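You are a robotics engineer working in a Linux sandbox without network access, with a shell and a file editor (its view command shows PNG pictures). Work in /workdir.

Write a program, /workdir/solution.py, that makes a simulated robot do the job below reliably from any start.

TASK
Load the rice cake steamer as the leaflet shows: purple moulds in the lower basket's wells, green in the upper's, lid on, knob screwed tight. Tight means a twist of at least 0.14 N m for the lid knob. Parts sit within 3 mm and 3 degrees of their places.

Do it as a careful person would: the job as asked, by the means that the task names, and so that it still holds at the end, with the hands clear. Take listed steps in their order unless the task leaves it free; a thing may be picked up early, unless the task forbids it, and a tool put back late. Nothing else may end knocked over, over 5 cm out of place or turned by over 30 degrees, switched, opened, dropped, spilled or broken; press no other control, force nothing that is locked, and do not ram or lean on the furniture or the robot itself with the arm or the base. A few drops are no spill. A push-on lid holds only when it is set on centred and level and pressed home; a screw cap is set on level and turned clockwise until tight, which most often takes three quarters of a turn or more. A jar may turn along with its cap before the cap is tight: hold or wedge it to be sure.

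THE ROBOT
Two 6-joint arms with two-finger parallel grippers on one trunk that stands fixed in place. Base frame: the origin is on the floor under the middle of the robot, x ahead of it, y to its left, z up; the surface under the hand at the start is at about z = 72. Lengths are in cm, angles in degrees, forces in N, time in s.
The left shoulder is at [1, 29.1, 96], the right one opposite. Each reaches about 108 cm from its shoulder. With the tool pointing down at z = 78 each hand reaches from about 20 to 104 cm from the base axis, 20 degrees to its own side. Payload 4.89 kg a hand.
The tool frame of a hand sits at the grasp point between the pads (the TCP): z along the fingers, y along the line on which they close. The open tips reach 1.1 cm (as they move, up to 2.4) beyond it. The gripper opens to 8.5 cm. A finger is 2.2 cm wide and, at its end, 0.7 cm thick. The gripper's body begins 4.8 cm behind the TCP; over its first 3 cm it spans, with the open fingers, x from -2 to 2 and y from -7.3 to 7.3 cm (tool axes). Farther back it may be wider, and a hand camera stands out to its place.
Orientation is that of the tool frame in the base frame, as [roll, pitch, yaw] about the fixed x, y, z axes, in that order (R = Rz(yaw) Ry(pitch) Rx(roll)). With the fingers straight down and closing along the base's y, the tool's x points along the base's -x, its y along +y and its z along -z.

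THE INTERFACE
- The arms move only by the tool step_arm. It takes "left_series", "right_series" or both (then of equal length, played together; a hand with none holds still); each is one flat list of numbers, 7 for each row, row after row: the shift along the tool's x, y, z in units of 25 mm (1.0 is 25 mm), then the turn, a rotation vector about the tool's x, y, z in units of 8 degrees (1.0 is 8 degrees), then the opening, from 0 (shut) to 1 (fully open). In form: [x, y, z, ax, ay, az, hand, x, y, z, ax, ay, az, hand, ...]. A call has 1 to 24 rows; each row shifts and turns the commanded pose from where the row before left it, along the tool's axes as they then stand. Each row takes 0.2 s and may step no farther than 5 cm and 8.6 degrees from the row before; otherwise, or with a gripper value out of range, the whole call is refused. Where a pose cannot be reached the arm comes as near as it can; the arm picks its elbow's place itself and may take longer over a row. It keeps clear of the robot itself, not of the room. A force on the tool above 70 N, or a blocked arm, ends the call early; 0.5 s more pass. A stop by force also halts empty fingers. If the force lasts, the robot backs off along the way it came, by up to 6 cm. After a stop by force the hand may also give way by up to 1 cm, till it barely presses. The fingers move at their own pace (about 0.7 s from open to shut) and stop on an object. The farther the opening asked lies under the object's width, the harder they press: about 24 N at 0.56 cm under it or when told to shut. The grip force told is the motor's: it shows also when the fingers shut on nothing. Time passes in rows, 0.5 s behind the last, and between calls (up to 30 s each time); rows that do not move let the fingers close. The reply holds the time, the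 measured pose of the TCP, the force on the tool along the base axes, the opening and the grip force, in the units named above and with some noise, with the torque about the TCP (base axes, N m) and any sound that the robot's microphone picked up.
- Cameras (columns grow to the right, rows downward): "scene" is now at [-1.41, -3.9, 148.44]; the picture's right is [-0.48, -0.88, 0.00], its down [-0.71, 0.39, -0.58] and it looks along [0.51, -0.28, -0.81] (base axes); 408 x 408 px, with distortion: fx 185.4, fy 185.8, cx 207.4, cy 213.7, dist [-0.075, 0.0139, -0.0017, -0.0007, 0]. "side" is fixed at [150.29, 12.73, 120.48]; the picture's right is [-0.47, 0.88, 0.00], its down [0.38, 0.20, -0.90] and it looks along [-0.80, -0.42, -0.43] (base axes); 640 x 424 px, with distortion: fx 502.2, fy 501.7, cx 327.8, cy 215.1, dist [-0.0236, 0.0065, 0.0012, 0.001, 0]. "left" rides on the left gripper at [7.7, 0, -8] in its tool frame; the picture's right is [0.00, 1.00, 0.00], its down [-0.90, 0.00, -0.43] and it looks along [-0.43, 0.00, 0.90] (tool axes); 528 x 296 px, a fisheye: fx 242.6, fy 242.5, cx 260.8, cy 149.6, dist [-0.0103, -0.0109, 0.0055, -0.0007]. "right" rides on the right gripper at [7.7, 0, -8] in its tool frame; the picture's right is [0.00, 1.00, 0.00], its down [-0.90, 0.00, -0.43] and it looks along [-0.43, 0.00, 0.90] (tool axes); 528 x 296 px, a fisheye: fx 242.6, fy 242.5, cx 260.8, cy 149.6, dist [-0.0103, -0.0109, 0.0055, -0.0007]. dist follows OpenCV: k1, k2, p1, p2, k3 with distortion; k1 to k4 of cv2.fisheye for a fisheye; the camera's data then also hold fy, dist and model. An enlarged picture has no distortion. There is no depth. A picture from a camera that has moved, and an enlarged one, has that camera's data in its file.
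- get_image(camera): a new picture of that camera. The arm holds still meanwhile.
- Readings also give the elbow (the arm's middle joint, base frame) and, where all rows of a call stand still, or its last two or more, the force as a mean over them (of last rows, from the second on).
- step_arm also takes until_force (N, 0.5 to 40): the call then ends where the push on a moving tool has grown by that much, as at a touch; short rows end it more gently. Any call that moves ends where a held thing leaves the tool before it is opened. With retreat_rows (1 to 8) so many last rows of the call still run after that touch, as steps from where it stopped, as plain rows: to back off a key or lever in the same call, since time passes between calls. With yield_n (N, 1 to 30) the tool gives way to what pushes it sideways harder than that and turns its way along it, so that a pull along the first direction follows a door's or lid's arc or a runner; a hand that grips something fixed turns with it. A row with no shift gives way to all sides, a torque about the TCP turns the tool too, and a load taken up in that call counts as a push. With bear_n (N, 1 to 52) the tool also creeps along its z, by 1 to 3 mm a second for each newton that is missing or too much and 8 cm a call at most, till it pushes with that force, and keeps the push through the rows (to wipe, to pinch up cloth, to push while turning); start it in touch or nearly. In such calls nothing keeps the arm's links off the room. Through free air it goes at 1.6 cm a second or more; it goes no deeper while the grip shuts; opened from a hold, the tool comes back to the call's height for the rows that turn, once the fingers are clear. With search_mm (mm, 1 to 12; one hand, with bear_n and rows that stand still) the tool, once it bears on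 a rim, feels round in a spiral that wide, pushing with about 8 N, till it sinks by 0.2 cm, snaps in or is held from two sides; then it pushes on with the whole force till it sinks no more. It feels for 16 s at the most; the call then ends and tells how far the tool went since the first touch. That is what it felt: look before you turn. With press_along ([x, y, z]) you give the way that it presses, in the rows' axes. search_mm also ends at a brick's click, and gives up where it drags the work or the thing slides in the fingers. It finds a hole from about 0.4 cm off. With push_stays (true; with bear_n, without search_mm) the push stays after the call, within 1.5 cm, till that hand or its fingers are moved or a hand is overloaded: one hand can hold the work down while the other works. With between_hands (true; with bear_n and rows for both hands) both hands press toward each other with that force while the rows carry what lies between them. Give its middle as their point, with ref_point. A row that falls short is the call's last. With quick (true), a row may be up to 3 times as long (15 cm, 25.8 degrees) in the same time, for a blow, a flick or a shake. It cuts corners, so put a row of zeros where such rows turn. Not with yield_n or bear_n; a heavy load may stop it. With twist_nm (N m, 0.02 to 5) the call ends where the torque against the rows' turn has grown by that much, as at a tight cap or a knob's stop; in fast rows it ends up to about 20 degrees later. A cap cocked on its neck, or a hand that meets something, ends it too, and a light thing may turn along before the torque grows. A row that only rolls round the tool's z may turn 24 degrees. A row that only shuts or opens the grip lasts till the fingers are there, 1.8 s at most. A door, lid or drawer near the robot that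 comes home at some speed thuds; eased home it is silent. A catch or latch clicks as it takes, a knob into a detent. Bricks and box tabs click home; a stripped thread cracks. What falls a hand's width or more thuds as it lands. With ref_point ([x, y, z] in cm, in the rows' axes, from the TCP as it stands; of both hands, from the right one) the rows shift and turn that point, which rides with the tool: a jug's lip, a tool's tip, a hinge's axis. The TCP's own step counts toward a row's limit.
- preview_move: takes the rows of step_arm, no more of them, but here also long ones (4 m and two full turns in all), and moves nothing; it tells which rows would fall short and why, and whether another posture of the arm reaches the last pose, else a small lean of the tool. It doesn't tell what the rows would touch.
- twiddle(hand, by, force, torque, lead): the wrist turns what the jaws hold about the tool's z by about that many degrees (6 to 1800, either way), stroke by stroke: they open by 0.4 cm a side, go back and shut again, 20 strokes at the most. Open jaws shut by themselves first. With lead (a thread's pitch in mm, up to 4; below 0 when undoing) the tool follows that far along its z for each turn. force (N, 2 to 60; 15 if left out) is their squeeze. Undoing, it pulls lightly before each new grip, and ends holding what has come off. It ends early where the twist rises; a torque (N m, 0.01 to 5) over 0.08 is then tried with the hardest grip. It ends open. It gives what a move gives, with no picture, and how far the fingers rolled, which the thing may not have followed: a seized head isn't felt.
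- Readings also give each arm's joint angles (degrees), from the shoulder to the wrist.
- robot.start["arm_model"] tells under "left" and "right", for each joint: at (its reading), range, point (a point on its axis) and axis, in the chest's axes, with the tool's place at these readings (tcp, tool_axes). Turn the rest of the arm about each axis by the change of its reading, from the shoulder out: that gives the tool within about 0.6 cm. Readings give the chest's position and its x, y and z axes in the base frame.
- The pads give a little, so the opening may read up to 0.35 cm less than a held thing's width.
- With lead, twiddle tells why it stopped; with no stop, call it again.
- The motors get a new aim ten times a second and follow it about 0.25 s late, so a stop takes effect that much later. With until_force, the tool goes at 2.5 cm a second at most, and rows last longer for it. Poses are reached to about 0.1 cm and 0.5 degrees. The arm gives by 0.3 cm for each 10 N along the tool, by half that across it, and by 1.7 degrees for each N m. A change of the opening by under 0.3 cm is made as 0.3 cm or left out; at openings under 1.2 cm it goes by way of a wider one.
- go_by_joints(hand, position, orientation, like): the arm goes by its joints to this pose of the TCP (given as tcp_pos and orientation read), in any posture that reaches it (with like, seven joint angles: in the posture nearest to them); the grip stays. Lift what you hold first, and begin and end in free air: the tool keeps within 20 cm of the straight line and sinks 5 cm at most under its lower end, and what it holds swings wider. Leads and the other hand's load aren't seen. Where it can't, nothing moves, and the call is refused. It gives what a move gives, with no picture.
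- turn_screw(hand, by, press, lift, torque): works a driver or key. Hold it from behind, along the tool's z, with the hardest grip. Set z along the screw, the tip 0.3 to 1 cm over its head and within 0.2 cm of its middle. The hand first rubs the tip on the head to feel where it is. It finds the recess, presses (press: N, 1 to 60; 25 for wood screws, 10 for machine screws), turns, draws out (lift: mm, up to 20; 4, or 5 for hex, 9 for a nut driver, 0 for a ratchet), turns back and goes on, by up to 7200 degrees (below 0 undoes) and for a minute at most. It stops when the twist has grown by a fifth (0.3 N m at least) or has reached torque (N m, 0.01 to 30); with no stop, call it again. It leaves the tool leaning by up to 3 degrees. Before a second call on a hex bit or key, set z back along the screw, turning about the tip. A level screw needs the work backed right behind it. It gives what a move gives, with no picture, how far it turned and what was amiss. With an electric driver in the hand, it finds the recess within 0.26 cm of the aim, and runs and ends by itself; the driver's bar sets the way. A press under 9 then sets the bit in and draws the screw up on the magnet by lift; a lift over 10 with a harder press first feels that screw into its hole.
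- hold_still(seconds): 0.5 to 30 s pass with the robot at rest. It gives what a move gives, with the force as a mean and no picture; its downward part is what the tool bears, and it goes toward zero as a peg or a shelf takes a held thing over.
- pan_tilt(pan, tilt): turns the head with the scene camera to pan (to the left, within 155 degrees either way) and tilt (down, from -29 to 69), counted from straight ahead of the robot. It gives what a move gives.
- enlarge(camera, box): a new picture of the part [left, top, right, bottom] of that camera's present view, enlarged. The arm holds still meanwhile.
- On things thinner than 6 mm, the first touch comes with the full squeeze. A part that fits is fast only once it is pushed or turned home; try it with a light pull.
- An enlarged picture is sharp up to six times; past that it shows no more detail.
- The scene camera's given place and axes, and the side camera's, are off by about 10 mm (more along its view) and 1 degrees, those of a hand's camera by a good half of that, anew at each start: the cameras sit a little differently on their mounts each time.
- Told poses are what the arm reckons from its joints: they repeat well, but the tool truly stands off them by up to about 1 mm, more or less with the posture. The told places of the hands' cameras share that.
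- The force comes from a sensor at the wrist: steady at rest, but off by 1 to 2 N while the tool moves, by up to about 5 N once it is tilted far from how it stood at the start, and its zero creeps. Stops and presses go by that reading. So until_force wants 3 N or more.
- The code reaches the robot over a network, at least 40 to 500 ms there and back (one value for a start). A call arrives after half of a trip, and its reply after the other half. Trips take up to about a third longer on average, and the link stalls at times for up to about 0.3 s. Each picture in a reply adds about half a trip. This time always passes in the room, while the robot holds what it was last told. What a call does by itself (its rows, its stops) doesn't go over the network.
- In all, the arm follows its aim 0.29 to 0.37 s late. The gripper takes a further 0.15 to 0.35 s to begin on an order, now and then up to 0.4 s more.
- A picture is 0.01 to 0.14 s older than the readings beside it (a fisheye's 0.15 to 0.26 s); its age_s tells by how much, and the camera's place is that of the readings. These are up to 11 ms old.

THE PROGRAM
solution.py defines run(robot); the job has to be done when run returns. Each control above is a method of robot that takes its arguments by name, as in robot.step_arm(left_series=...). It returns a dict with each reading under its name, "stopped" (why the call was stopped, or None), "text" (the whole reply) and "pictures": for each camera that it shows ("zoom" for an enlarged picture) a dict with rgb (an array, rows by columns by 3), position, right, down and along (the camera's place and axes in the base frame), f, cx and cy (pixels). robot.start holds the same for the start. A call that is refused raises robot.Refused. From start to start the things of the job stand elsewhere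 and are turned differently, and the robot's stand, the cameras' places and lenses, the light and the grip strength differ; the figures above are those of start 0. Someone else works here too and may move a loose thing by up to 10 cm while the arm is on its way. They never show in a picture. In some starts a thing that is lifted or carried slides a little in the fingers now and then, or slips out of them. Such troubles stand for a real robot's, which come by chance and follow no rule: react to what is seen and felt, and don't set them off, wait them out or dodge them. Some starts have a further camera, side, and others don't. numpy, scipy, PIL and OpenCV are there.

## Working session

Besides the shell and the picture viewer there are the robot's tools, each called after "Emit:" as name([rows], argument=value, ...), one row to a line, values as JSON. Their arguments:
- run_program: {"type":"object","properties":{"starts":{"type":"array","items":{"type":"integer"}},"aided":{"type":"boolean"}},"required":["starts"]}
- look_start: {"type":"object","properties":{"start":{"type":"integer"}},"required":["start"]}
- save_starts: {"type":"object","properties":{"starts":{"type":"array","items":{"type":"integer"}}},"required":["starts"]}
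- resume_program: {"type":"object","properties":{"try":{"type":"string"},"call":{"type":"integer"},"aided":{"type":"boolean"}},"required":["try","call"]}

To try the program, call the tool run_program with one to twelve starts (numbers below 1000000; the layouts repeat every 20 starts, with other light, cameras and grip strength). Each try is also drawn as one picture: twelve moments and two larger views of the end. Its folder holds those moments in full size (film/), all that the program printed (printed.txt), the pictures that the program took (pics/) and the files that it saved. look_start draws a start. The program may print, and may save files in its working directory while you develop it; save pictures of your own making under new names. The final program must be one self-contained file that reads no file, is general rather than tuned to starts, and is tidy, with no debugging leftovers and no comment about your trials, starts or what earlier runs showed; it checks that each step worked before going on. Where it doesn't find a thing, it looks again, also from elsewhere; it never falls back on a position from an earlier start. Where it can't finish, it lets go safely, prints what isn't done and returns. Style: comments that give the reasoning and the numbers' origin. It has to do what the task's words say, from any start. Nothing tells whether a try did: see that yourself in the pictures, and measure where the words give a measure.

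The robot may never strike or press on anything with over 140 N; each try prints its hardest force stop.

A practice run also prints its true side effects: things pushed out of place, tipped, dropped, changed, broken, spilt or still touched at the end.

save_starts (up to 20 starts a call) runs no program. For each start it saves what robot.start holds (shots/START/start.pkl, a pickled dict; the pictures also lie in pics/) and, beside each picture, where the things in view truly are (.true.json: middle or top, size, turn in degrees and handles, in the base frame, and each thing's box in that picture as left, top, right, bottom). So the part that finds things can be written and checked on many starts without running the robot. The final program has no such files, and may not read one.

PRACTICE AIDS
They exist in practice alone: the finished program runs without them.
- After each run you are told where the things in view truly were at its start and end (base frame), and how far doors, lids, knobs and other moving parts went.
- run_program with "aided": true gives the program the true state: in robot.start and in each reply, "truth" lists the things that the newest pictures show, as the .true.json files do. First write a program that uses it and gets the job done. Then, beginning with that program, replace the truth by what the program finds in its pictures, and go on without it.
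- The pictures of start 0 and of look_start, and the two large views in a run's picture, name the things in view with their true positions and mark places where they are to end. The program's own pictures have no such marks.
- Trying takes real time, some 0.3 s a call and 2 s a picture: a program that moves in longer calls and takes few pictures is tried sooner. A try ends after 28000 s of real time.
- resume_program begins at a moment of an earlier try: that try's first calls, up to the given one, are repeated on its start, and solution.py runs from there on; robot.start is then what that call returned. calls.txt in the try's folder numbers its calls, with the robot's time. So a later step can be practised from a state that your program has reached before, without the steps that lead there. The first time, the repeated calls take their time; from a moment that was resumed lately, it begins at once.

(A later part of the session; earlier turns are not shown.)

```bash
cd /workdir; cat src/c_arm.py
```

```text
# ---------------------------------------------------------------------------------------------
# The arm. Its measures come from robot.start["arm_model"].

ARM_BASE = np.array([6.0, -42.0, 96.0])     # on the first axis, at the shoulder's height
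UPPER_ARM, FOREARM, SIDE_OFFSET, WRIST, HAND_LENGTH = 42.5, 39.2, 13.4, 10.0, 24.2
SHOULDER_RADIUS = 8.5                       # the robot keeps the hand this far from the housing
HUB = ARM_BASE + (55.0, 22.0, 0.0)          # the middle of its reach; detours bend toward it
FARTHEST = 108.0                            # from there, with the hand leaning outward
FULL_OPENING = 8.5
FINGERTIP = 2.4                             # the nearly shut fingers reach this far past the TCP


# The middles of the shoulder's housing, the elbow and the wrist's three joints; the last angle.
Posture = namedtuple('Posture', 'shoulder elbow knuckle heel wrist roll')


def posture(tool):
    """How the arm stands with its tool at a pose; None if that is out of reach.

    The arm stays in the posture that it starts in: elbow up, wrist hanging. A little is kept in
    hand at each limit that preview_move tells of: the last joint ends at 175 degrees, at an elbow
    bend of 159 the wrist meets the shoulder, 65 degrees out of the arm's plane the hand meets the
    wrist, and 11 cm from the robot's middle the elbow meets its body.
    """
    along = tool.R[:, 2]
    wrist = tool.p - HAND_LENGTH * along
    out = wrist - ARM_BASE
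    if span(out) < 1.5 * SIDE_OFFSET:       # nearer in, the first joint has to whirl round
        return None
    swing = bearing(out) - np.degrees(np.arcsin(SIDE_OFFSET / span(out)))
    ahead, left = heading(swing), heading(swing + 90)
    link = np.cross(along, left)
    link /= np.linalg.norm(link)
    knuckle = wrist - WRIST * link - SIDE_OFFSET * left
    forward, up = (knuckle - ARM_BASE) @ ahead, knuckle[2] - ARM_BASE[2]
    cosine = (forward ** 2 + up ** 2 - UPPER_ARM ** 2 - FOREARM ** 2) / (2 * UPPER_ARM * FOREARM)
    bend = np.arccos(np.clip(cosine, -1, 1))
    roll = np.degrees(np.arctan2(np.cross(-link, tool.R[:, 0]) @ along, -link @ tool.R[:, 0]))
    slope = np.arctan2(up, forward) + np.arctan2(np.sin(bend), UPPER_ARM / FOREARM + np.cos(bend))
    elbow = ARM_BASE + UPPER_ARM * (np.cos(slope) * ahead + np.sin(slope) * UP)
    if (not 12 < np.degrees(bend) < 156 or abs(roll) > 171 or abs(along @ left) > 0.86
            or elbow[1] > -14):
        return None
    aside = SIDE_OFFSET * left
    return Posture(ARM_BASE + aside, elbow, knuckle, knuckle + aside, wrist, roll)


def balls(points, radius):
    return np.insert(np.reshape(points, (-1, 3)).astype(float), 3, radius, axis=1)


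def hand_balls(opening):
    """Balls (x, y, z, radius) that fill the fingers, the gripper and the camera; tool frame."""
    y = opening / 2
    finger = np.vstack([
        balls(box_corners((-0.8, 0, 0.8), (y + 0.35,), (2.05, 1.45, 0.85)), 0.37),
        balls(box_corners((-0.55, 0.55), (y + 0.7,), (0.0, -0.9)), 0.72),
        balls(box_corners((-0.7, 0.7), (y + 1.3,), (-2.3,)), 1.2),
        balls(box_corners((-0.7, 0.7), (0.6 * y + 2.7,), (-4.3, -6.3)), 1.7)])
    # The link on a finger's outside swings out to 7.3 cm, and is still at 6.3 with the hand shut.
    link = np.linspace((y + 2.6, -2.6 - 0.3 * y), (5.6 + 0.17 * y, -6.3 - 0.56 * y), 5)
    finger = np.vstack([finger, balls([(x, *place) for x in (-0.7, 0.7) for place in link], 0.75)])
    body = [(0, 0, -9.0, 4.2), (0, 0, -11.5, 4.5), (0, 0, -14.0, 4.8), (0, 0, -19.0, 4.8)]
    camera = [(4.5, 0, -11.0, 2.8), (8.2, 0, -9.0, 3.0)]
    socket = balls(box_corners((-4.5,), (-1.2, 1.2), (-9.7, -11.7)), 2.1)   # opposite the camera
    return np.vstack([finger, finger * (1, -1, 1, 1), body, camera, socket])


def link_balls(arm):
    """Balls along the forearm and the wrist's housings, 1 cm too large; base frame."""
    return np.vstack([balls(np.linspace(arm.elbow, arm.knuckle, 11), 6.9),
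                      balls(np.linspace(arm.knuckle, arm.heel, 4), 6.2),
                      balls(np.linspace(1.2 * arm.heel - 0.2 * arm.wrist, arm.wrist, 4), 6.2)])


def between(start, goal, step, spin_axis=UP, long_way=False, count=1):
    """Poses from start (left out) to goal, at most `step` and 8 degrees apart.

    The turn is split into a spin about an axis of the tool frame and the least swing of that
    axis, so that a held part whose own axis it is stays level.
    """
    before, after = start.R @ spin_axis, goal.R @ spin_axis
    normal = np.cross(before, after)
    sine = np.linalg.norm(normal)
    swing = normal / max(sine, 1e-9) * np.degrees(np.arctan2(sine, before @ after))
    spin = turn_vector(start.R.T @ turn(-swing) @ goal.R) @ spin_axis
    if long_way:
        spin -= np.copysign(360.0, spin)
    count = int(np.ceil(max(np.linalg.norm(goal.p - start.p) / step,
                            np.hypot(spin, np.linalg.norm(swing)) / 8, count)))
    return [Pose(start.p + t * (goal.p - start.p), turn(t * swing) @ start.R @ turn(t * spin * spin_axis))
            for t in np.arange(1, count + 1) / count]


class Arm:
    """Moves one hand through poses of the base frame."""

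    def __init__(self, robot, side):
        self.robot, self.side, self.reading = robot, side, robot.start
        self.aim = self.pose            # rows are relative, so the commanded pose is tracked here
        self.opening = min(self.width, FULL_OPENING)

    def read(self, name):
        return np.array(self.reading[f'{self.side}_{name}'], float)

    @property
    def pose(self):
        axes = Rotation.from_euler('xyz', self.read('orientation'), degrees=True).as_matrix()
        return Pose(self.read('tcp_pos'), axes)

    @property
    def width(self):
        return float(self.read('gripper_width'))

    def play(self, poses, **options):
        """One row for each pose. Gives the reason if the robot stopped early, else None."""
        for first in range(0, len(poses), 24):
            rows = poses[first:first + 24]
            series = []
            for before, pose in zip([self.aim] + rows, rows):
                row = before.inverse() * pose
                series += [*(row.p / 2.5), *(turn_vector(row.R) / 8), self.opening / FULL_OPENING]
            options[self.side + '_series'] = [float(value) for value in series]
            try:
                self.reading = self.robot.step_arm(**options)
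            except self.robot.Refused as refusal:
                raise Trouble(f'a move was refused ({refusal})') from refusal
            self.aim = rows[-1]
            if self.reading['stopped']:
                break
        if self.reading['stopped'] or 'bear_n' in options:     # the robot has moved the aim itself
            self.aim = self.pose
        return self.reading['stopped']

    def move(self, poses, **options):
        """Play poses in free air, and come to rest so that a picture will be sharp."""
        stopped = self.play(poses + poses[-1:], **options)
        # The robot reaches its aim to 0.1 cm and 0.5 degrees. Following the readings only in
        # part averages that out of the tracked aim; a larger gap means that it fell short.
        pose = self.pose
        shift, rotation = pose.p - self.aim.p, turn_vector(pose.R @ self.aim.R.T)
        short = np.linalg.norm(shift) > 0.6 or np.linalg.norm(rotation) > 2.5
        _note('short', shift, rotation, self.reading['text'][:700].replace('\n', ' | ')) if short else None
        self.aim = pose if short else self.aim.nudged(np.r_[0.5 * shift, 0.25 * rotation])
        return stopped or ('it fell short of its aim' if short else None)

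    def straight(self, goal, step=2.0, **options):
        return self.move(between(self.aim, goal, step), **options)

    def feel(self, goal, step=0.15, force=4.0):
        """Creep straight to a pose, till a touch. Gives how far before it the touch came."""
        back = self.aim.p - goal.p
        if not self.play(between(self.aim, goal, step), until_force=force):
            return None
        # The command stays on the rows' line, as far along as the tool got.
        back /= np.linalg.norm(back)
        left = (self.pose.p - goal.p) @ back
        self.aim = goal.raised(left, back)
        return left

    def roll(self, angle, step, **options):
        """Turn the hand about its own axis; with the fingers down, that is clockwise."""
        angles = np.linspace(0, angle, round(angle / step) + 1)[1:]
        return self.play([self.aim * upright((0, 0, 0), a) for a in angles], **options)

    def grip(self, opening):
        """Set the fingers and wait for them. Gives the width that they end at."""
        self.opening = min(opening, FULL_OPENING)
        self.play([self.aim])
        return self.width


# ---------------------------------------------------------------------------------------------
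# What stands where, and the ways between

def climb(track, spare, height_cost):
    """The cheapest heights along a track of poses, by a shortest-path search; None if blocked."""
    start, goal = track[0], track[-1]
    heights = np.arange(min(start.p[2], goal.p[2]), max(start.p[2], goal.p[2]) + 20, 1.4)

    def pose_at(i, k):
        return track[i].raised(heights[k] - track[i].p[2])

    first = (0, np.abs(heights - start.p[2]).argmin())
    last = (len(track) - 1, np.abs(heights - goal.p[2]).argmin())
    queue, before = [(0.0, first, first, True)], {}
    while queue:
        cost, node, parent, checked = heapq.heappop(queue)
        if node in before:
            continue
        if not checked:
            a, b = pose_at(*parent), goal if node == last else pose_at(*node)
            gaps = [spare(Pose((a.p + b.p) / 2, b.R)), spare(b)]
            if None not in gaps:        # 2 cm of room are wanted, as the arm cuts corners
                heapq.heappush(queue, (cost + 3 * max(2.0 - min(gaps), 0), node, parent, True))
            continue
        before[node] = parent
        if node == last:
            way = [goal]
            while (node := before[node]) != first:
                way.insert(0, pose_at(*node))
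            return way
        for di, dk in product((0, 1), range(-2, 3)):
            i, k = node[0] + di, node[1] + dk
            if i < len(track) and 0 <= k < len(heights) and (i, k) not in before:
                step_cost = 1 + 0.03 * dk ** 2 + height_cost * k
                heapq.heappush(queue, (cost + step_cost, (i, k), node, False))
    return None


def grope(start, goal, spare, axis):
    """For tight corners: grow ways from both ends toward random poses till two of them meet."""
    chance, line = np.random.default_rng(0), between(start, goal, 5.0, axis)
    from_start, from_goal = [[start]], [[goal]]

    def extend(ways, target):
        way = min(ways, key=lambda way: np.linalg.norm(way[-1].p - target.p)
                  + 20 * np.linalg.norm(way[-1].R - target.R))
        for pose in between(way[-1], target, 1.0, axis):
            if spare(pose) is None:
                return None
            way = way + [pose]
            ways.append(way)
        return way

    for spread in np.linspace(0.3, 1.0, 600):
        target = line[chance.integers(len(line))].raised(10 * spread)
        target = target.nudged(spread * chance.normal(0, (10, 10, 6, 25, 25, 40)))
        first, second = extend(from_start, target), extend(from_goal, target)
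        if first and second:
            return first[1:] + second[-2::-1]
    raise Trouble('there is no free way for the arm')


class Room:
    def __init__(self):
        self.table = TABLE_GUESS
        self.leaflet = None
        self.loose = []         # parts on the table
        self.stack = []         # the pot and what has been built on it, moulds included
        self.ground = None      # an outline round the parts' first places: surely table

    def note(self, part):
        """Enter a sighting. Of two that overlap the better one holds, unless the part has moved."""
        for other in list(self.loose):
            gap = span(other.middle - part.middle)
            if gap < 0.8 * (RADIUS[other.kind] + RADIUS[part.kind]):
                moved = other.kind == part.kind and gap > 1.5
                if other.weight >= part.weight and not moved:
                    return
                self.loose.remove(other)
        self.loose.append(part)

    def stands(self, part):
        """Is it upright on the table?"""
        return not part.askew and abs(part.pose.p[2] - self.table) < 0.1

    def solids(self, skip=()):
        parts = [part for part in self.loose + self.stack if part not in skip]
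        return np.vstack([part.solids() for part in parts] + [np.zeros((0, 6))])

    def clearance(self, shape, solids):
        """The least gap between some balls and the solids, the leaflet and the wall behind it."""
        points, radii = shape[:, :3], shape[:, 3]
        distance = span(points[:, None, :2] - solids[:, :2])
        sideways = np.maximum(solids[:, 2] - distance, distance - solids[:, 3])
        upward = np.maximum(solids[:, 4] - points[:, 2:], points[:, 2:] - solids[:, 5])
        gaps = np.hypot(np.maximum(sideways, 0), np.maximum(upward, 0)).min(axis=1, initial=99.0)
        if self.leaflet is not None:
            x, y, z = self.leaflet.inverse()(points).T
            lean = np.arctan2(LEAFLET_SETBACK, LEAFLET_HEIGHT)
            # The leaflet is a wedge. A knob may roll right up to it, so little is kept in hand.
            wedge = np.max([np.abs(x) - LEAFLET_WIDTH / 2, z - LEAFLET_HEIGHT,
                            y * np.cos(lean) + z * np.sin(lean)], axis=0) - 0.3
            gaps = np.min([gaps, wedge, y + LEAFLET_DEPTH + 2.0], axis=0)
        # The table's height is known so well that a third of the usual gap will do.
        return min((gaps - radii).min(), 3 * (points[:, 2] - radii - self.table).min())

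    def free_spots(self, radius):
        """Places on the table for a disc of this radius, each with the margin left round it."""
        low, high = self.ground.min(axis=0), self.ground.max(axis=0)
        solids, to_leaflet = self.solids(), self.leaflet.inverse()
        for x, y in product(np.arange(low[0], high[0], 1.0), np.arange(low[1], high[1], 1.0)):
            spot = np.array([x, y, self.table])
            aside, before, _ = to_leaflet(spot)
            free = min((span(solids[:, :2] - spot[:2]) - solids[:, 3]).min(),
                       np.hypot(max(abs(aside) - LEAFLET_WIDTH / 2, 0), max(before, 0)))
            if free > radius + 0.5 and cv2.pointPolygonTest(self.ground, (x, y), True) > 0.6 * radius:
                yield spot, free - radius

    def room_for(self, tool, hand, solids):
        """The clearance of the whole arm with a hand of these balls; -1 if it is out of reach."""
        joints = posture(tool)
        if joints is None:
            return -1.0
        shape = np.column_stack([tool(hand[:, :3]), hand[:, 3]])
        to_shoulder = np.linalg.norm(shape[:, :3] - joints.shoulder, axis=1) - shape[:, 3]
        return min(self.clearance(np.vstack([shape, link_balls(joints)]), solids),
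                   to_shoulder.min() - SHOULDER_RADIUS)

    def route(self, start, goal, hand, load=None):
        """Poses of a free way from start to goal. With a load (a pose in the tool frame), the way
        keeps it level and low, so that it has not far to fall."""
        solids, step = self.solids(), 3.0 if load else 3.5
        axis = load.R[:, 2] if load and (start * load).tilt < 10 else UP
        ends = [(end.p, self.room_for(end, hand, solids) - 0.15) for end in (start, goal)]

        def spare(pose):
            """The clearance, or None if it is too small. Only near the ends may it be under 0.7."""
            gap = self.room_for(pose, hand, solids)
            least = min(0.7, *(there + 0.1 * np.linalg.norm(pose.p - end) for end, there in ends))
            return gap if gap > max(least, -0.9) else None

        for detour, long_way in product((0, 1), (False, True)):
            track = [start] + between(start, goal, step / (1 + detour), axis, long_way)
            bulge = detour * (HUB - (start.p + goal.p) / 2) / 2
            shares = np.sin(np.linspace(0, np.pi, len(track)))
            track = [pose.raised(share, bulge * (1, 1, 0)) for pose, share in zip(track, shares)]
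            if span(np.diff([pose.p for pose in track], axis=0)).max() < 3.55:
                way = climb(track, spare, 0.1 if load else 0.0)
                if way:
                    return way
        return grope(start, goal, spare, axis)
```

```bash
cd /workdir; cat src/e_handler.py
```

```text
# ---------------------------------------------------------------------------------------------
# Taking and setting down

# opening before the grip, opening asked for the grip, width when held, opening to let go
Jaws = namedtuple('Jaws', 'open shut held release')
MOULD_JAWS = Jaws(5.0, 3.2, 3.8, 4.6)       # 0.6 cm under its width is a firm grip, about 24 N
JAWS = {'basket': Jaws(2.6, 0.0, 0.4, 2.0), 'lid': Jaws(2.0, 0.0, 0.58, 2.0),
        'knob': Jaws(4.6, 0.0, 3.23, 4.4), 'purple': MOULD_JAWS, 'green': MOULD_JAWS}
MOST_LEAN = 55      # beyond that the gripper's body meets the table before the fingers do


def grips(part, floor):
    """Ways to hold a part, as (cost, tool pose in the part's frame)."""
    if part.kind == 'basket':
        # Pinch the wall, clear of the handles, with the camera on either side. The pads' middles
        # go 1.45 cm under the rim. Leaning along the wall, the hand reaches a far basket.
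        for lean, angle, side in product(range(0, -41, -8), range(0, 360, 10), (90, -90)):
            if 35 < angle % 180 < 145:
                place = (PAN_RADIUS - PAN_WALL / 2) * heading(angle) + (HEIGHT['basket'] - 1.45) * UP
                axes = hand_axes(angle + side, lean)
                yield -lean / 4, Pose(place - 0.95 * axes[:, 2], axes)
    elif part.kind == 'lid':
        # Only the stud can be gripped: the fingers' lowest corner goes down to 2 mm over its root.
        # The lid may lie beyond the reach of a plumb hand.
        for lean, yaw in product(range(0, -MOST_LEAN, -4), range(0, 360, 10)):
            axes = hand_axes(yaw, lean)
            corner = axes @ (1.1 * np.sign(lean), 0, FINGERTIP)
            yield -lean / 6, Pose((DOME_TOP + 0.2) * UP - corner, axes)
    else:
        # Pads 1.25 cm down a mould's side hold its rim well and clear the wells' rings. On the
        # knob they cover the head and stay above the shank. A lean gets the hand round the stack,
        # close to the arm's base, and at a part that has fallen over. If that lies hard against
        # something, it may have to be taken by its ends.
        widest, depth = (2.0, 1.65) if part.kind == 'knob' else (2.8, 1.15)
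        axis, points = part.pose.R[:, 2], part.points
        for lean, yaw in product(range(-54, MOST_LEAN, 6), range(0, 360, 10)):
            axes = hand_axes(yaw, lean)
            _, across, along = axes.T
            tool = Pose(part.pose(widest * UP) - depth * along, axes)
            extent = (points - tool.p) @ across
            tool = tool.raised((extent.min() + extent.max()) / 2, across)
            tips = tool(box_corners((-1.1, 1.1), (0,), (FINGERTIP,)))
            lift = max(floor + 0.25 - tips[:, 2].min(), 0)
            cost = angle_between(along, -axis) / 6 + 12 * lift + 25 * min(abs(across @ axis), 0.4)
            yield cost, part.pose.inverse() * tool.raised(lift)


def approach(part):
    """From where a part is approached: the direction, and the distance of the last look.

    From there the camera sees it past the fingers and nearly plumb.
    """
    return 5.0 if part.kind == 'lid' else 8.0, part.pose.R[:, 2] if part.kind in LARGE else UP


class Handler(Scout):
    """Picks parts up and sets them down."""

    def choose_grip(self, part, seat=None):
        """The grip with most room and least lean, or None. With a seat, it has to suit that too."""
        room, top = self.room, self.top()
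        hand, solids = hand_balls(JAWS[part.kind].open), room.solids(skip=[part])
        inside = span(part.middle - top.pose.p) < PAN_RADIUS
        floor = top.pose.p[2] + FLOOR + WELL_DEPTH if inside else room.table
        best, best_score = None, -np.inf
        for cost, grip in sorted(grips(part, floor), key=lambda choice: choice[0]):
            if 1.5 - cost < best_score:
                break
            tool = part.pose * grip
            height, way = approach(part)
            tools = [tool.raised(share * height, way) for share in (0, 0.4, 1)]
            if seat:
                tools += [seat * grip, (seat * grip).raised(4.0)]
            gap = min(room.room_for(pose, hand, solids) for pose in tools)
            score = min(gap, 1.5) - cost - 0.3 * self.turning_cost(tool)
            score -= sum(1 for axes in part.tried if axes[:, 0] @ tool.R[:, 0] > 0.8)
            if gap > 0.2 and score > best_score:
                best, best_score = grip, score
        return best

    def give_up_on(self, part, reason):
        """The part is not as it was thought to be: it has to be looked for anew."""
        self.room.loose.remove(part)
        self.lost.append(part)
        raise Trouble(reason)

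    def close_in(self, part, seat):
        """Hover over a part and measure it from there. Gives a grip that has room."""
        room = self.room
        self.arm.opening = JAWS[part.kind].open
        for _ in range(3):
            grip = self.choose_grip(part, seat)
            if grip is None:
                self.give_up_on(part, f'there is no room to grip the {part}')
            hover = (part.pose * grip).raised(*approach(part))
            self.travel(hover)
            if not room.stands(part):
                return grip     # it has fallen, and has only just been measured
            view = self.look(part.pose(hull(part.kind) * (1 if part.kind in LARGE else (3, 3, 1))))
            pose = self.refit(view, part)
            if pose is None:
                self.give_up_on(part, f'the {part} is not where it was')
            part.pose, part.weight = pose, 9.0
            self.update_room(view)
            change = hover.inverse() * (pose * grip).raised(*approach(part))
            if (np.linalg.norm(change.p) < 2.0 and np.linalg.norm(turn_vector(change.R)) < 10
                    and room.room_for(pose * grip, self.hand(), room.solids(skip=[part])) > 0.1):
                return grip
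        raise Trouble(f'things keep moving round the {part}')

    def pick(self, part, seat=None):
        arm, jaws = self.arm, JAWS[part.kind]
        grip = self.close_in(part, seat)
        tool, (height, way) = part.pose * grip, approach(part)
        part.tried.append(tool.R)
        self.check(arm.straight(tool.raised(height - 3.0, way)))
        if part.kind == 'lid' and part.pose.tilt < 30:      # a steeper one would skid
            # The stud is short: find the dome by touch, then give the pads 2 mm to close over it.
            touch = arm.feel(tool.raised(-1.2, way), 0.2)
            if touch is None or touch > 1.8:
                self.give_up_on(part, 'the lid was not felt where it was seen')
            arm.play([arm.aim.raised(0.2, way)] * 2)
        else:
            touch = arm.feel(tool, 0.5, 6.0)
            if touch is not None and touch > 0.3:
                self.give_up_on(part, f'the fingers met something above the {part}')
            self.check(arm.move([arm.aim]))
        # A fallen part may be caught off its widest place.
        fallen = part.kind not in LARGE and part.askew
        if abs(arm.grip(0.0 if fallen else jaws.shut) - jaws.held) > (1.2 if fallen else 0.25):
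            self.give_up_on(part, f'the fingers missed the {part}')
        self.room.loose.remove(part)
        # Closing fingers draw a round part into their middle.
        in_hand = arm.pose.inverse() * part.pose
        in_hand.p[1] = grip.inverse().p[1]
        self.held, self.held_width = Part(part.kind, in_hand), arm.width
        # A large part that has fallen against the stack would lift it by a handle.
        away = (part.middle - self.top().pose.p) * (1, 1, 0)
        if part.kind in LARGE and PAN_RADIUS < span(away) < PAN_RADIUS + HANDLE_END + 1:
            aside = arm.aim.raised(0.7).raised(2.5, away / span(away))
            if posture(aside):
                self.check(arm.straight(aside, 1.0))
        self.check(self.back_off(4.5, 1.5))

    def measure_held(self):
        """Correct the held part's pose in the hand, where it may have slid."""
        held = self.held
        view = self.look(self.arm.pose(held.points))
        guess = view.tool * held.pose
        if held.kind == 'basket':
            pose, holes, _ = fit_holes(view, guess, LOOSE)
            seen = len(holes) >= 30
        else:
            # Between the pads it can slide along them and swing about the line where they hold
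            # it. One camera tells these apart poorly on a small part, so for those a plain slide
            # downward is believed unless the freer fit is clearly better.
            x, y, z = view.tool.R.T
            lever = np.cross(y, guess.p - guess(HEIGHT[held.kind] * UP)) * np.radians(1)
            freedom = np.array([np.r_[0.3 * x, 0, 0, 0], np.r_[0.05 * y, 0, 0, 0],
                                np.r_[0.3 * z, 0, 0, 0], 2.0 * np.r_[lever, y]])
            pose, support = fit_edges([view], held.kind, guess, freedom, 0.6)
            if held.kind not in LARGE:
                slid = fit_edges([view], held.kind, guess, DOWNWARD, 0.6)
                if slid[1] > 0.7 * support:
                    pose, support = slid
            seen = support > 0.4
        if seen:
            held.pose = view.tool.inverse() * pose
        return seen

    def back_off(self, height, step=2.0):
        """Straight up, as far as the arm reaches."""
        arm = self.arm
        rise = next((dz for dz in np.arange(height, 0, -0.5) if posture(arm.aim.raised(dz))), 0.0)
        return arm.straight(arm.aim.raised(rise), step)

    def let_go(self, clear):
        """Open the fingers and lift them clear."""
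        kind, self.held = self.held.kind, None
        self.arm.grip(JAWS[kind].release)
        self.back_off(clear)

    def spin_for(self, seat, hover, failed=()):
        """The seat of a round part, turned for the hand's room and unlike the seats that failed."""
        hand, solids = hand_balls(JAWS[self.held.kind].release), self.room.solids()
        grip = self.held.pose.inverse()

        def score(pose):
            tool = pose * grip
            gap = min(self.room.room_for(tool.raised(dz), hand, solids) for dz in (0, hover))
            again = sum(abs(wrap(pose.yaw - other.yaw)) < 45 for other in failed)
            return min(gap, 1.0) - 0.2 * self.turning_cost(tool) - 9 * (gap < 0) - 0.5 * again

        return max((upright(seat.p, yaw) for yaw in range(0, 360, 10)), key=score)

    def lower(self, tool, gap, beyond=0.6):
        """Lower the held part to a tool pose, gently over the last `gap` and a little beyond.

        Gives how far above that pose it was felt to land; None if it never did.
        """
        arm = self.arm
        self.check(arm.straight(tool.raised(arm.aim.p[2] - tool.p[2])))
        touch = None
        if arm.aim.p[2] > tool.p[2] + gap + 1.0:
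            touch = arm.feel(tool.raised(gap + 0.7), 0.5, 6.0)
        if touch is None:
            touch = arm.feel(tool.raised(-beyond))
        self.check()
        return None if touch is None else arm.pose.p[2] - tool.p[2]

    def seats(self, seat, gap):
        """Lower the held part into a seat that it enters `gap` above home. True if it sits."""
        height = self.lower(seat * self.held.pose.inverse(), gap)
        # On a rim or a well's ring it would stop 0.5 cm higher or more.
        return height is not None and height < 0.3

    def resting_poses(self, spots):
        """Tool poses that bring the held part onto these spots, as upright as the hand can."""
        held, room = self.held, self.room
        hand, loaded, solids = hand_balls(JAWS[held.kind].release), self.hand(), room.solids()
        axis = held.pose.R[:, 2]
        wanted = np.degrees(np.arctan2(-axis[0], -axis[2]))
        leans = dict.fromkeys(np.clip(wanted, -most, most) for most in (MOST_LEAN, 45, 35, 20))

        def resting(axes, spot):
            points = held.points @ axes.T
            tool = Pose(spot - np.r_[(axes @ held.middle)[:2], points[:, 2].min()], axes)
            # Fingers that reach past a tipped part come down first; it then drops a little.
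            tips = tool(box_corners((-1.2, 1.2), (0,), (FINGERTIP,)))
            return tool.raised(max(room.table + 0.3 - tips[:, 2].min(), 0))

        for lean, spot in product(leans, spots):
            tools = [resting(hand_axes(yaw, lean), spot) for yaw in range(0, 360, 20)]
            for tool in sorted(tools, key=self.turning_cost):
                if all(room.room_for(tool.raised(dz), shape, solids) > 0.3
                       for dz, shape in ((0, hand), (4, hand), (0.6, loaded))):
                    yield tool
                    break

    def set_down(self, near, reach=(45, 85)):
        """Put the held part on a free spot of the table, at a distance from the arm's base."""
        held, room = self.held, self.room
        wanted = 2.0 if held.kind in LARGE else 4.5     # a small part needs room for the fingers
        if held.kind == 'basket':       # it barely fits beside the stack, which may have shifted
            self.locate_stack()

        def cost(spot, margin):
            beyond = not reach[0] < span(spot - ARM_BASE) < reach[1]
            return span(spot - near) + 100 * (beyond + max(wanted - margin, 0))

        places = sorted(room.free_spots(RADIUS[held.kind]), key=lambda place: cost(*place))
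        for tool in islice(self.resting_poses([spot for spot, _ in places[:240:8]]), 3):
            self.travel(tool.raised(4.0))
            height = self.lower(tool, 1.0)
            if height is None or height < 1.5:          # more than any slide in the fingers
                self.lost.append(Part(held.kind, self.arm.pose * held.pose))
                return self.let_go(6.0)
            self.check(self.back_off(4.0))
        raise Trouble(f'there is no place to set the {held} down')

    def find_upright(self, kind):
        """A part that is ready to be picked up. One that has fallen is first stood on the table,
        unless it is a basket or the lid that lies nearly level."""
        for _ in range(4):
            part = self.find(kind)
            if self.room.stands(part) or (kind in LARGE and part.pose.tilt < 5):
                return part
            self.pick(part)
            self.set_down(part.middle)
        raise Trouble(f'the {name(kind)} could not be stood up')

    def clear_hand(self):
        """After trouble: put down what is held, or open the fingers, and lift the hand."""
        if self.held:
            self.check(self.back_off(5.0))
            self.set_down(self.arm.aim.p)
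        else:
            self.arm.grip(max(self.arm.width + 1.2, 2.0))
            self.back_off(8.0)
```

```bash
cd /workdir; cat src/f_job.py
```

```text
# ---------------------------------------------------------------------------------------------
# The leaflet's steps

TRIES = 8
SIDE = 55.0             # round the stack from its far side; from 45 on a leaning lid is in reach
STROKE = 280.0          # of the 350 degrees that the last joint can turn
TIGHT = 0.21            # N m: half as much again as the 0.14 asked for
KNOB_SINKS = 1.05       # from the stud's top to where the knob's foot meets the dome


class Job(Handler):
    def __init__(self, robot):
        super().__init__(robot)
        self.steps = [('the lower basket', self.add_cover, 'basket'),
                      ('the purple moulds', self.fill, 'purple'),
                      ('the upper basket', self.add_cover, 'basket'),
                      ('the green moulds', self.fill, 'green'),
                      ('the lid', self.add_cover, 'lid'),
                      ('the knob', self.add_knob)]

    def persist(self, step, *arguments):
        """Try a step till it works; after trouble, the hand is cleared first."""
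        for attempt in range(1, TRIES + 1):
            try:
                if attempt > 1:
                    self.clear_hand()
                return step(*arguments)
            except Trouble as trouble:
                if attempt == TRIES:
                    raise Failure(trouble) from trouble
                print(f'Trying again: {trouble}.')

    def fetch_lid(self):
        """Bring the lid nearer if the forearm could not get down to it over the full stack."""
        room, lid = self.room, self.find('lid')
        room.stack.append(Part('basket', self.cover_seat().raised(1.0)))
        grip = self.choose_grip(lid)
        room.stack.pop()
        if grip is None:
            self.pick(lid)
            # Within 97 cm of the arm's base the lid needs so little lean that the wrist stays high.
            self.set_down(lid.pose.p, reach=(45, 97))

    def swing_in(self, hover):
        """Bring a lid from beyond the stack round to its side. If it fell off the far side of the
        rim, it would lean there with its stud out of the arm's reach."""
        middle = (self.arm.aim * self.held.pose).p - self.top().pose.p
        angle = wrap(bearing(middle) - bearing(self.top().pose.p - ARM_BASE))
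        if abs(angle) < SIDE and span(middle) > 2 * PAN_RADIUS:
            aside = hover.raised(2 * PAN_RADIUS + 1, heading(bearing(middle) - angle + SIDE))
            if self.room.room_for(aside, self.hand(), self.room.solids()) > 1.0:
                self.travel(aside)

    def place_cover(self, kind):
        part = self.find_upright(kind)
        located = self.room.stands(part)    # else it has fallen onto the stack, and hides it
        if located:
            if self.dropped and self.room.stack[-1].kind in COLOURS:    # it may have hit a mould
                self.fill(self.room.stack[-1].kind)
            view = self.locate_stack()
            if self.top().kind == 'pot':    # its rim is a poorer mark than steam holes: look twice
                first = self.top().pose
                self.locate_stack([view])
                second = self.top().pose
                if span(second.p - first.p) < 0.4:
                    self.shift_stack(between(first, second, 9.0, count=2)[0])
        self.pick(part, self.cover_seat() if kind == 'basket' else None)
        for _ in range(3):      # it may slide in the fingers, or the stack may be moved meanwhile
            if kind == 'basket' and not located:    # the camera cannot see past the lid
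                self.locate_stack()
            seat = self.spin_for(self.cover_seat(), 4.0) if kind == 'lid' else self.cover_seat()
            hover = (seat * self.held.pose.inverse()).raised(NESTING + 2.5)
            if kind == 'lid':
                self.swing_in(hover)
            self.travel(hover)
            if self.measure_held() and self.seats(seat, NESTING):
                break
            self.check(self.back_off(3.0))
            located = False
        else:
            raise Trouble(f'the {part} does not sit')
        self.check(self.arm.straight(self.centred(self.arm.aim)))
        seat = self.centred(seat)
        cover = Part(kind, seat)
        self.room.stack.append(cover)
        self.let_go(6.0)
        self.room.stack.pop()
        self.lost.append(cover)         # until it has been seen in its place
        pose = self.refit(self.look_at(seat(HEIGHT[kind] * UP), 20), cover)
        if pose is None or span(pose.p - seat.p) > 0.4 or abs(wrap(pose.yaw - seat.yaw)) > 2.0:
            raise Trouble(f'the {part} is not in its place')
        self.lost.remove(cover)
        self.room.stack.append(Part(kind, pose))

    def add_cover(self, kind):
        """Set a basket or the lid on the stack."""
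        if kind == 'basket' and self.top().kind == 'basket':
            self.persist(self.fetch_lid)
        self.persist(self.place_cover, kind)

    def place_mould(self, colour, well):
        self.pick(self.find_upright(colour))
        basket, failed = self.top(), []
        for _ in range(4):
            seat = self.spin_for(Pose(basket.pose(well)), 6.0, failed)
            self.travel((seat * self.held.pose.inverse()).raised(HEIGHT['basket'] + 1.5))
            pose = self.refit(self.look(), basket)
            if pose is None or span(pose.p - basket.pose.p) > 1.0:
                self.locate_stack()
                continue
            self.shift_stack(pose)
            seat = Pose(basket.pose(well), seat.R)
            if self.measure_held() and self.seats(seat, WELL_DEPTH):
                self.room.stack.append(Part(colour, seat))
                return self.let_go(7.0)
            failed.append(seat)
            self.check(self.back_off(5.0))
        raise Trouble(f'the {self.held} does not sit')

    def check_wells(self, colour):
        """Look into the basket from two sides. Moulds that do not sit are to be taken out again."""
        basket, views = self.top(), []
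        self.locate_stack()
        for _ in range(2):
            view = self.look_at(basket.middle, 21, 20, views, 7.5)
            pose = self.refit(view, basket)
            if pose is None:
                raise Trouble('the basket was not seen')
            # Seen against the basket, the moulds are free of the arm's own error.
            view.camera = basket.pose * pose.inverse() * view.camera
            views.append(view)
        for mould in [part for part in self.room.stack if part.kind == colour]:
            pose, support = fit_edges(views, colour, mould.pose, LOOSE)
            _note('well', pose.p - mould.pose.p, round(pose.tilt, 1), round(support, 2))
            if support < 0.4 or pose.tilt > 6 or np.linalg.norm(pose.p - mould.pose.p) > 0.45:
                print(f'A {mould} does not sit in its well.')
                self.room.stack.remove(mould)
                self.lost.append(mould)

    def empty_wells(self, colour):
        moulds = [part for part in self.room.stack if part.kind == colour]
        return [well for well in WELLS
                if all(span(mould.pose.p - self.top().pose(well)) > 2 for mould in moulds)]

    def fill(self, colour):
        for _ in range(3):
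            for well in self.empty_wells(colour):
                self.persist(self.place_mould, colour, well)
            self.persist(self.check_wells, colour)
            if not self.empty_wells(colour):
                self.dropped = False
                return
        raise Failure(f'not every {name(colour)} sits in its well')

    def stud(self):
        """The tip of the lid's stud."""
        return self.top().pose(HEIGHT['lid'] * UP)

    def wound_back(self):
        """The hand's axes from which a stroke uses the middle of the last joint's range."""
        # The wrist hangs beside the arm's plane, which puts that middle 12 degrees to the right.
        return hand_axes(bearing(self.stud() - ARM_BASE) - 12 + STROKE / 2)

    def start_knob(self):
        """Set the knob on the stud and give it its first stroke."""
        arm, knob = self.arm, self.find_upright('knob')
        self.locate_stack()
        self.pick(knob)
        stud = self.stud()
        seat = upright(stud, bearing(self.wound_back()[:, 1]) - bearing(self.held.pose.R[1]))
        self.travel((seat * self.held.pose.inverse()).raised(1.5))
        if not self.measure_held():
            raise Trouble('the knob was not seen in the hand')
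        # It lands on the stud's tip or, with the tip in its bore, on the thread 0.7 cm lower. The
        # thread catches at the lightest touch, so it goes on till it would be 1 cm into the dome.
        if self.lower(seat * self.held.pose.inverse(), 0.3, KNOB_SINKS + 1.0) is None:
            raise Trouble('the stud was not felt under the knob')
        # From here on the knob must not be lifted: the lid would follow.
        self.held = None
        self.room.stack.append(Part('knob', Pose(stud - KNOB_SINKS * UP)))
        # The hand may lean, so it goes round the stud and presses straight down.
        on_stud = Pose(stud).inverse() * arm.aim
        poses = [upright(stud, -angle) * on_stud for angle in np.arange(8, STROKE + 1, 8)]
        down = [float(value) for value in -UP @ arm.aim.R]
        arm.play(poses, bear_n=8, twist_nm=0.1, press_along=down)
        arm.grip(JAWS['knob'].open)
        self.check(self.back_off(4.0))

    def screw_down(self):
        """Turn the knob till it is tight; gives the twist. Pressing keeps the lid from turning."""
        arm, jaws = self.arm, JAWS['knob']
        # The pads are on its head. Stroke by stroke they draw the lid onto the hand's axis.
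        grip = self.centred(Pose(self.stud() + 2.5 * UP, self.wound_back()))
        arm.opening = jaws.open
        self.travel(grip.raised(4.0))
        blocked = arm.feel(grip, 0.5, 6.0) is not None
        arm.move([arm.aim])
        for _ in range(9):      # four turns take it home, that is five strokes
            zero = arm.read('torque')[2]
            if blocked or abs(arm.grip(0.0) - jaws.held) > 0.3:
                self.lost.append(self.room.stack.pop())
                raise Trouble('the knob has not stayed on the stud')
            if arm.roll(STROKE, 14, bear_n=8, twist_nm=0.1):
                break
            arm.grip(jaws.release)
            arm.aim = arm.pose      # rid of the push, the hand has sunk to where it is commanded
            self.check(arm.move(between(arm.aim, grip, 1.0, long_way=True)))
        # The last degrees go in small steps, with the twist read at rest.
        for _ in range(8):
            arm.play([arm.aim * upright((0, 0, 0), 4)] * 3, bear_n=10)
            twist = abs(arm.read('torque')[2] - zero)
            if twist > TIGHT:
                return twist
        raise Trouble('the knob does not get tight')

    def fit_knob(self):
        if self.room.stack[-1].kind == 'knob':      # an earlier try has got it onto the stud
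            self.locate_stack()
        else:
            self.start_knob()
        twist = self.screw_down()
        self.clear_hand()
        self.locate_stack()
        knob = self.room.stack[-1]
        view = self.look_at(knob.middle, 16, 45, size=3.0)
        pose, support = fit_edges([view], 'knob', knob.pose, DOWNWARD)
        _note('knobfit', pose.p - knob.pose.p, support)
        if support < 0.4 or pose.p[2] - knob.pose.p[2] > 0.4:
            raise Trouble('the knob is not down on the lid')
        print(f'The knob is tight at {twist:.2f} N m.')

    def add_knob(self):
        self.persist(self.fit_knob)

    def do(self):
        self.persist(self.park_left_arm)
        self.persist(self.survey)
        while self.steps:
            _, step, *arguments = self.steps[0]
            step(*arguments)
            self.steps.pop(0)

    def withdraw(self):
        """Put down or let go of whatever is held, and leave the hand high above the table."""
        try:
            self.clear_hand()
        except Trouble:
            if self.held:       # no free spot: lower it till it rests on what is under it
                self.arm.feel(self.arm.aim.raised(self.room.table - self.arm.aim.p[2]), 0.3)
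                self.let_go(8.0)
        self.back_off(max(SURVEY_HEIGHT - self.arm.aim.p[2], 0))


def run(robot):
    job = Job(robot)
    try:
        job.do()
        print('The steamer is loaded and closed.')
    except (Failure, robot.Refused) as failure:
        print(f'Stopped: {failure}. Not done: {", ".join(step[0] for step in job.steps)}.')
    job.withdraw()
```

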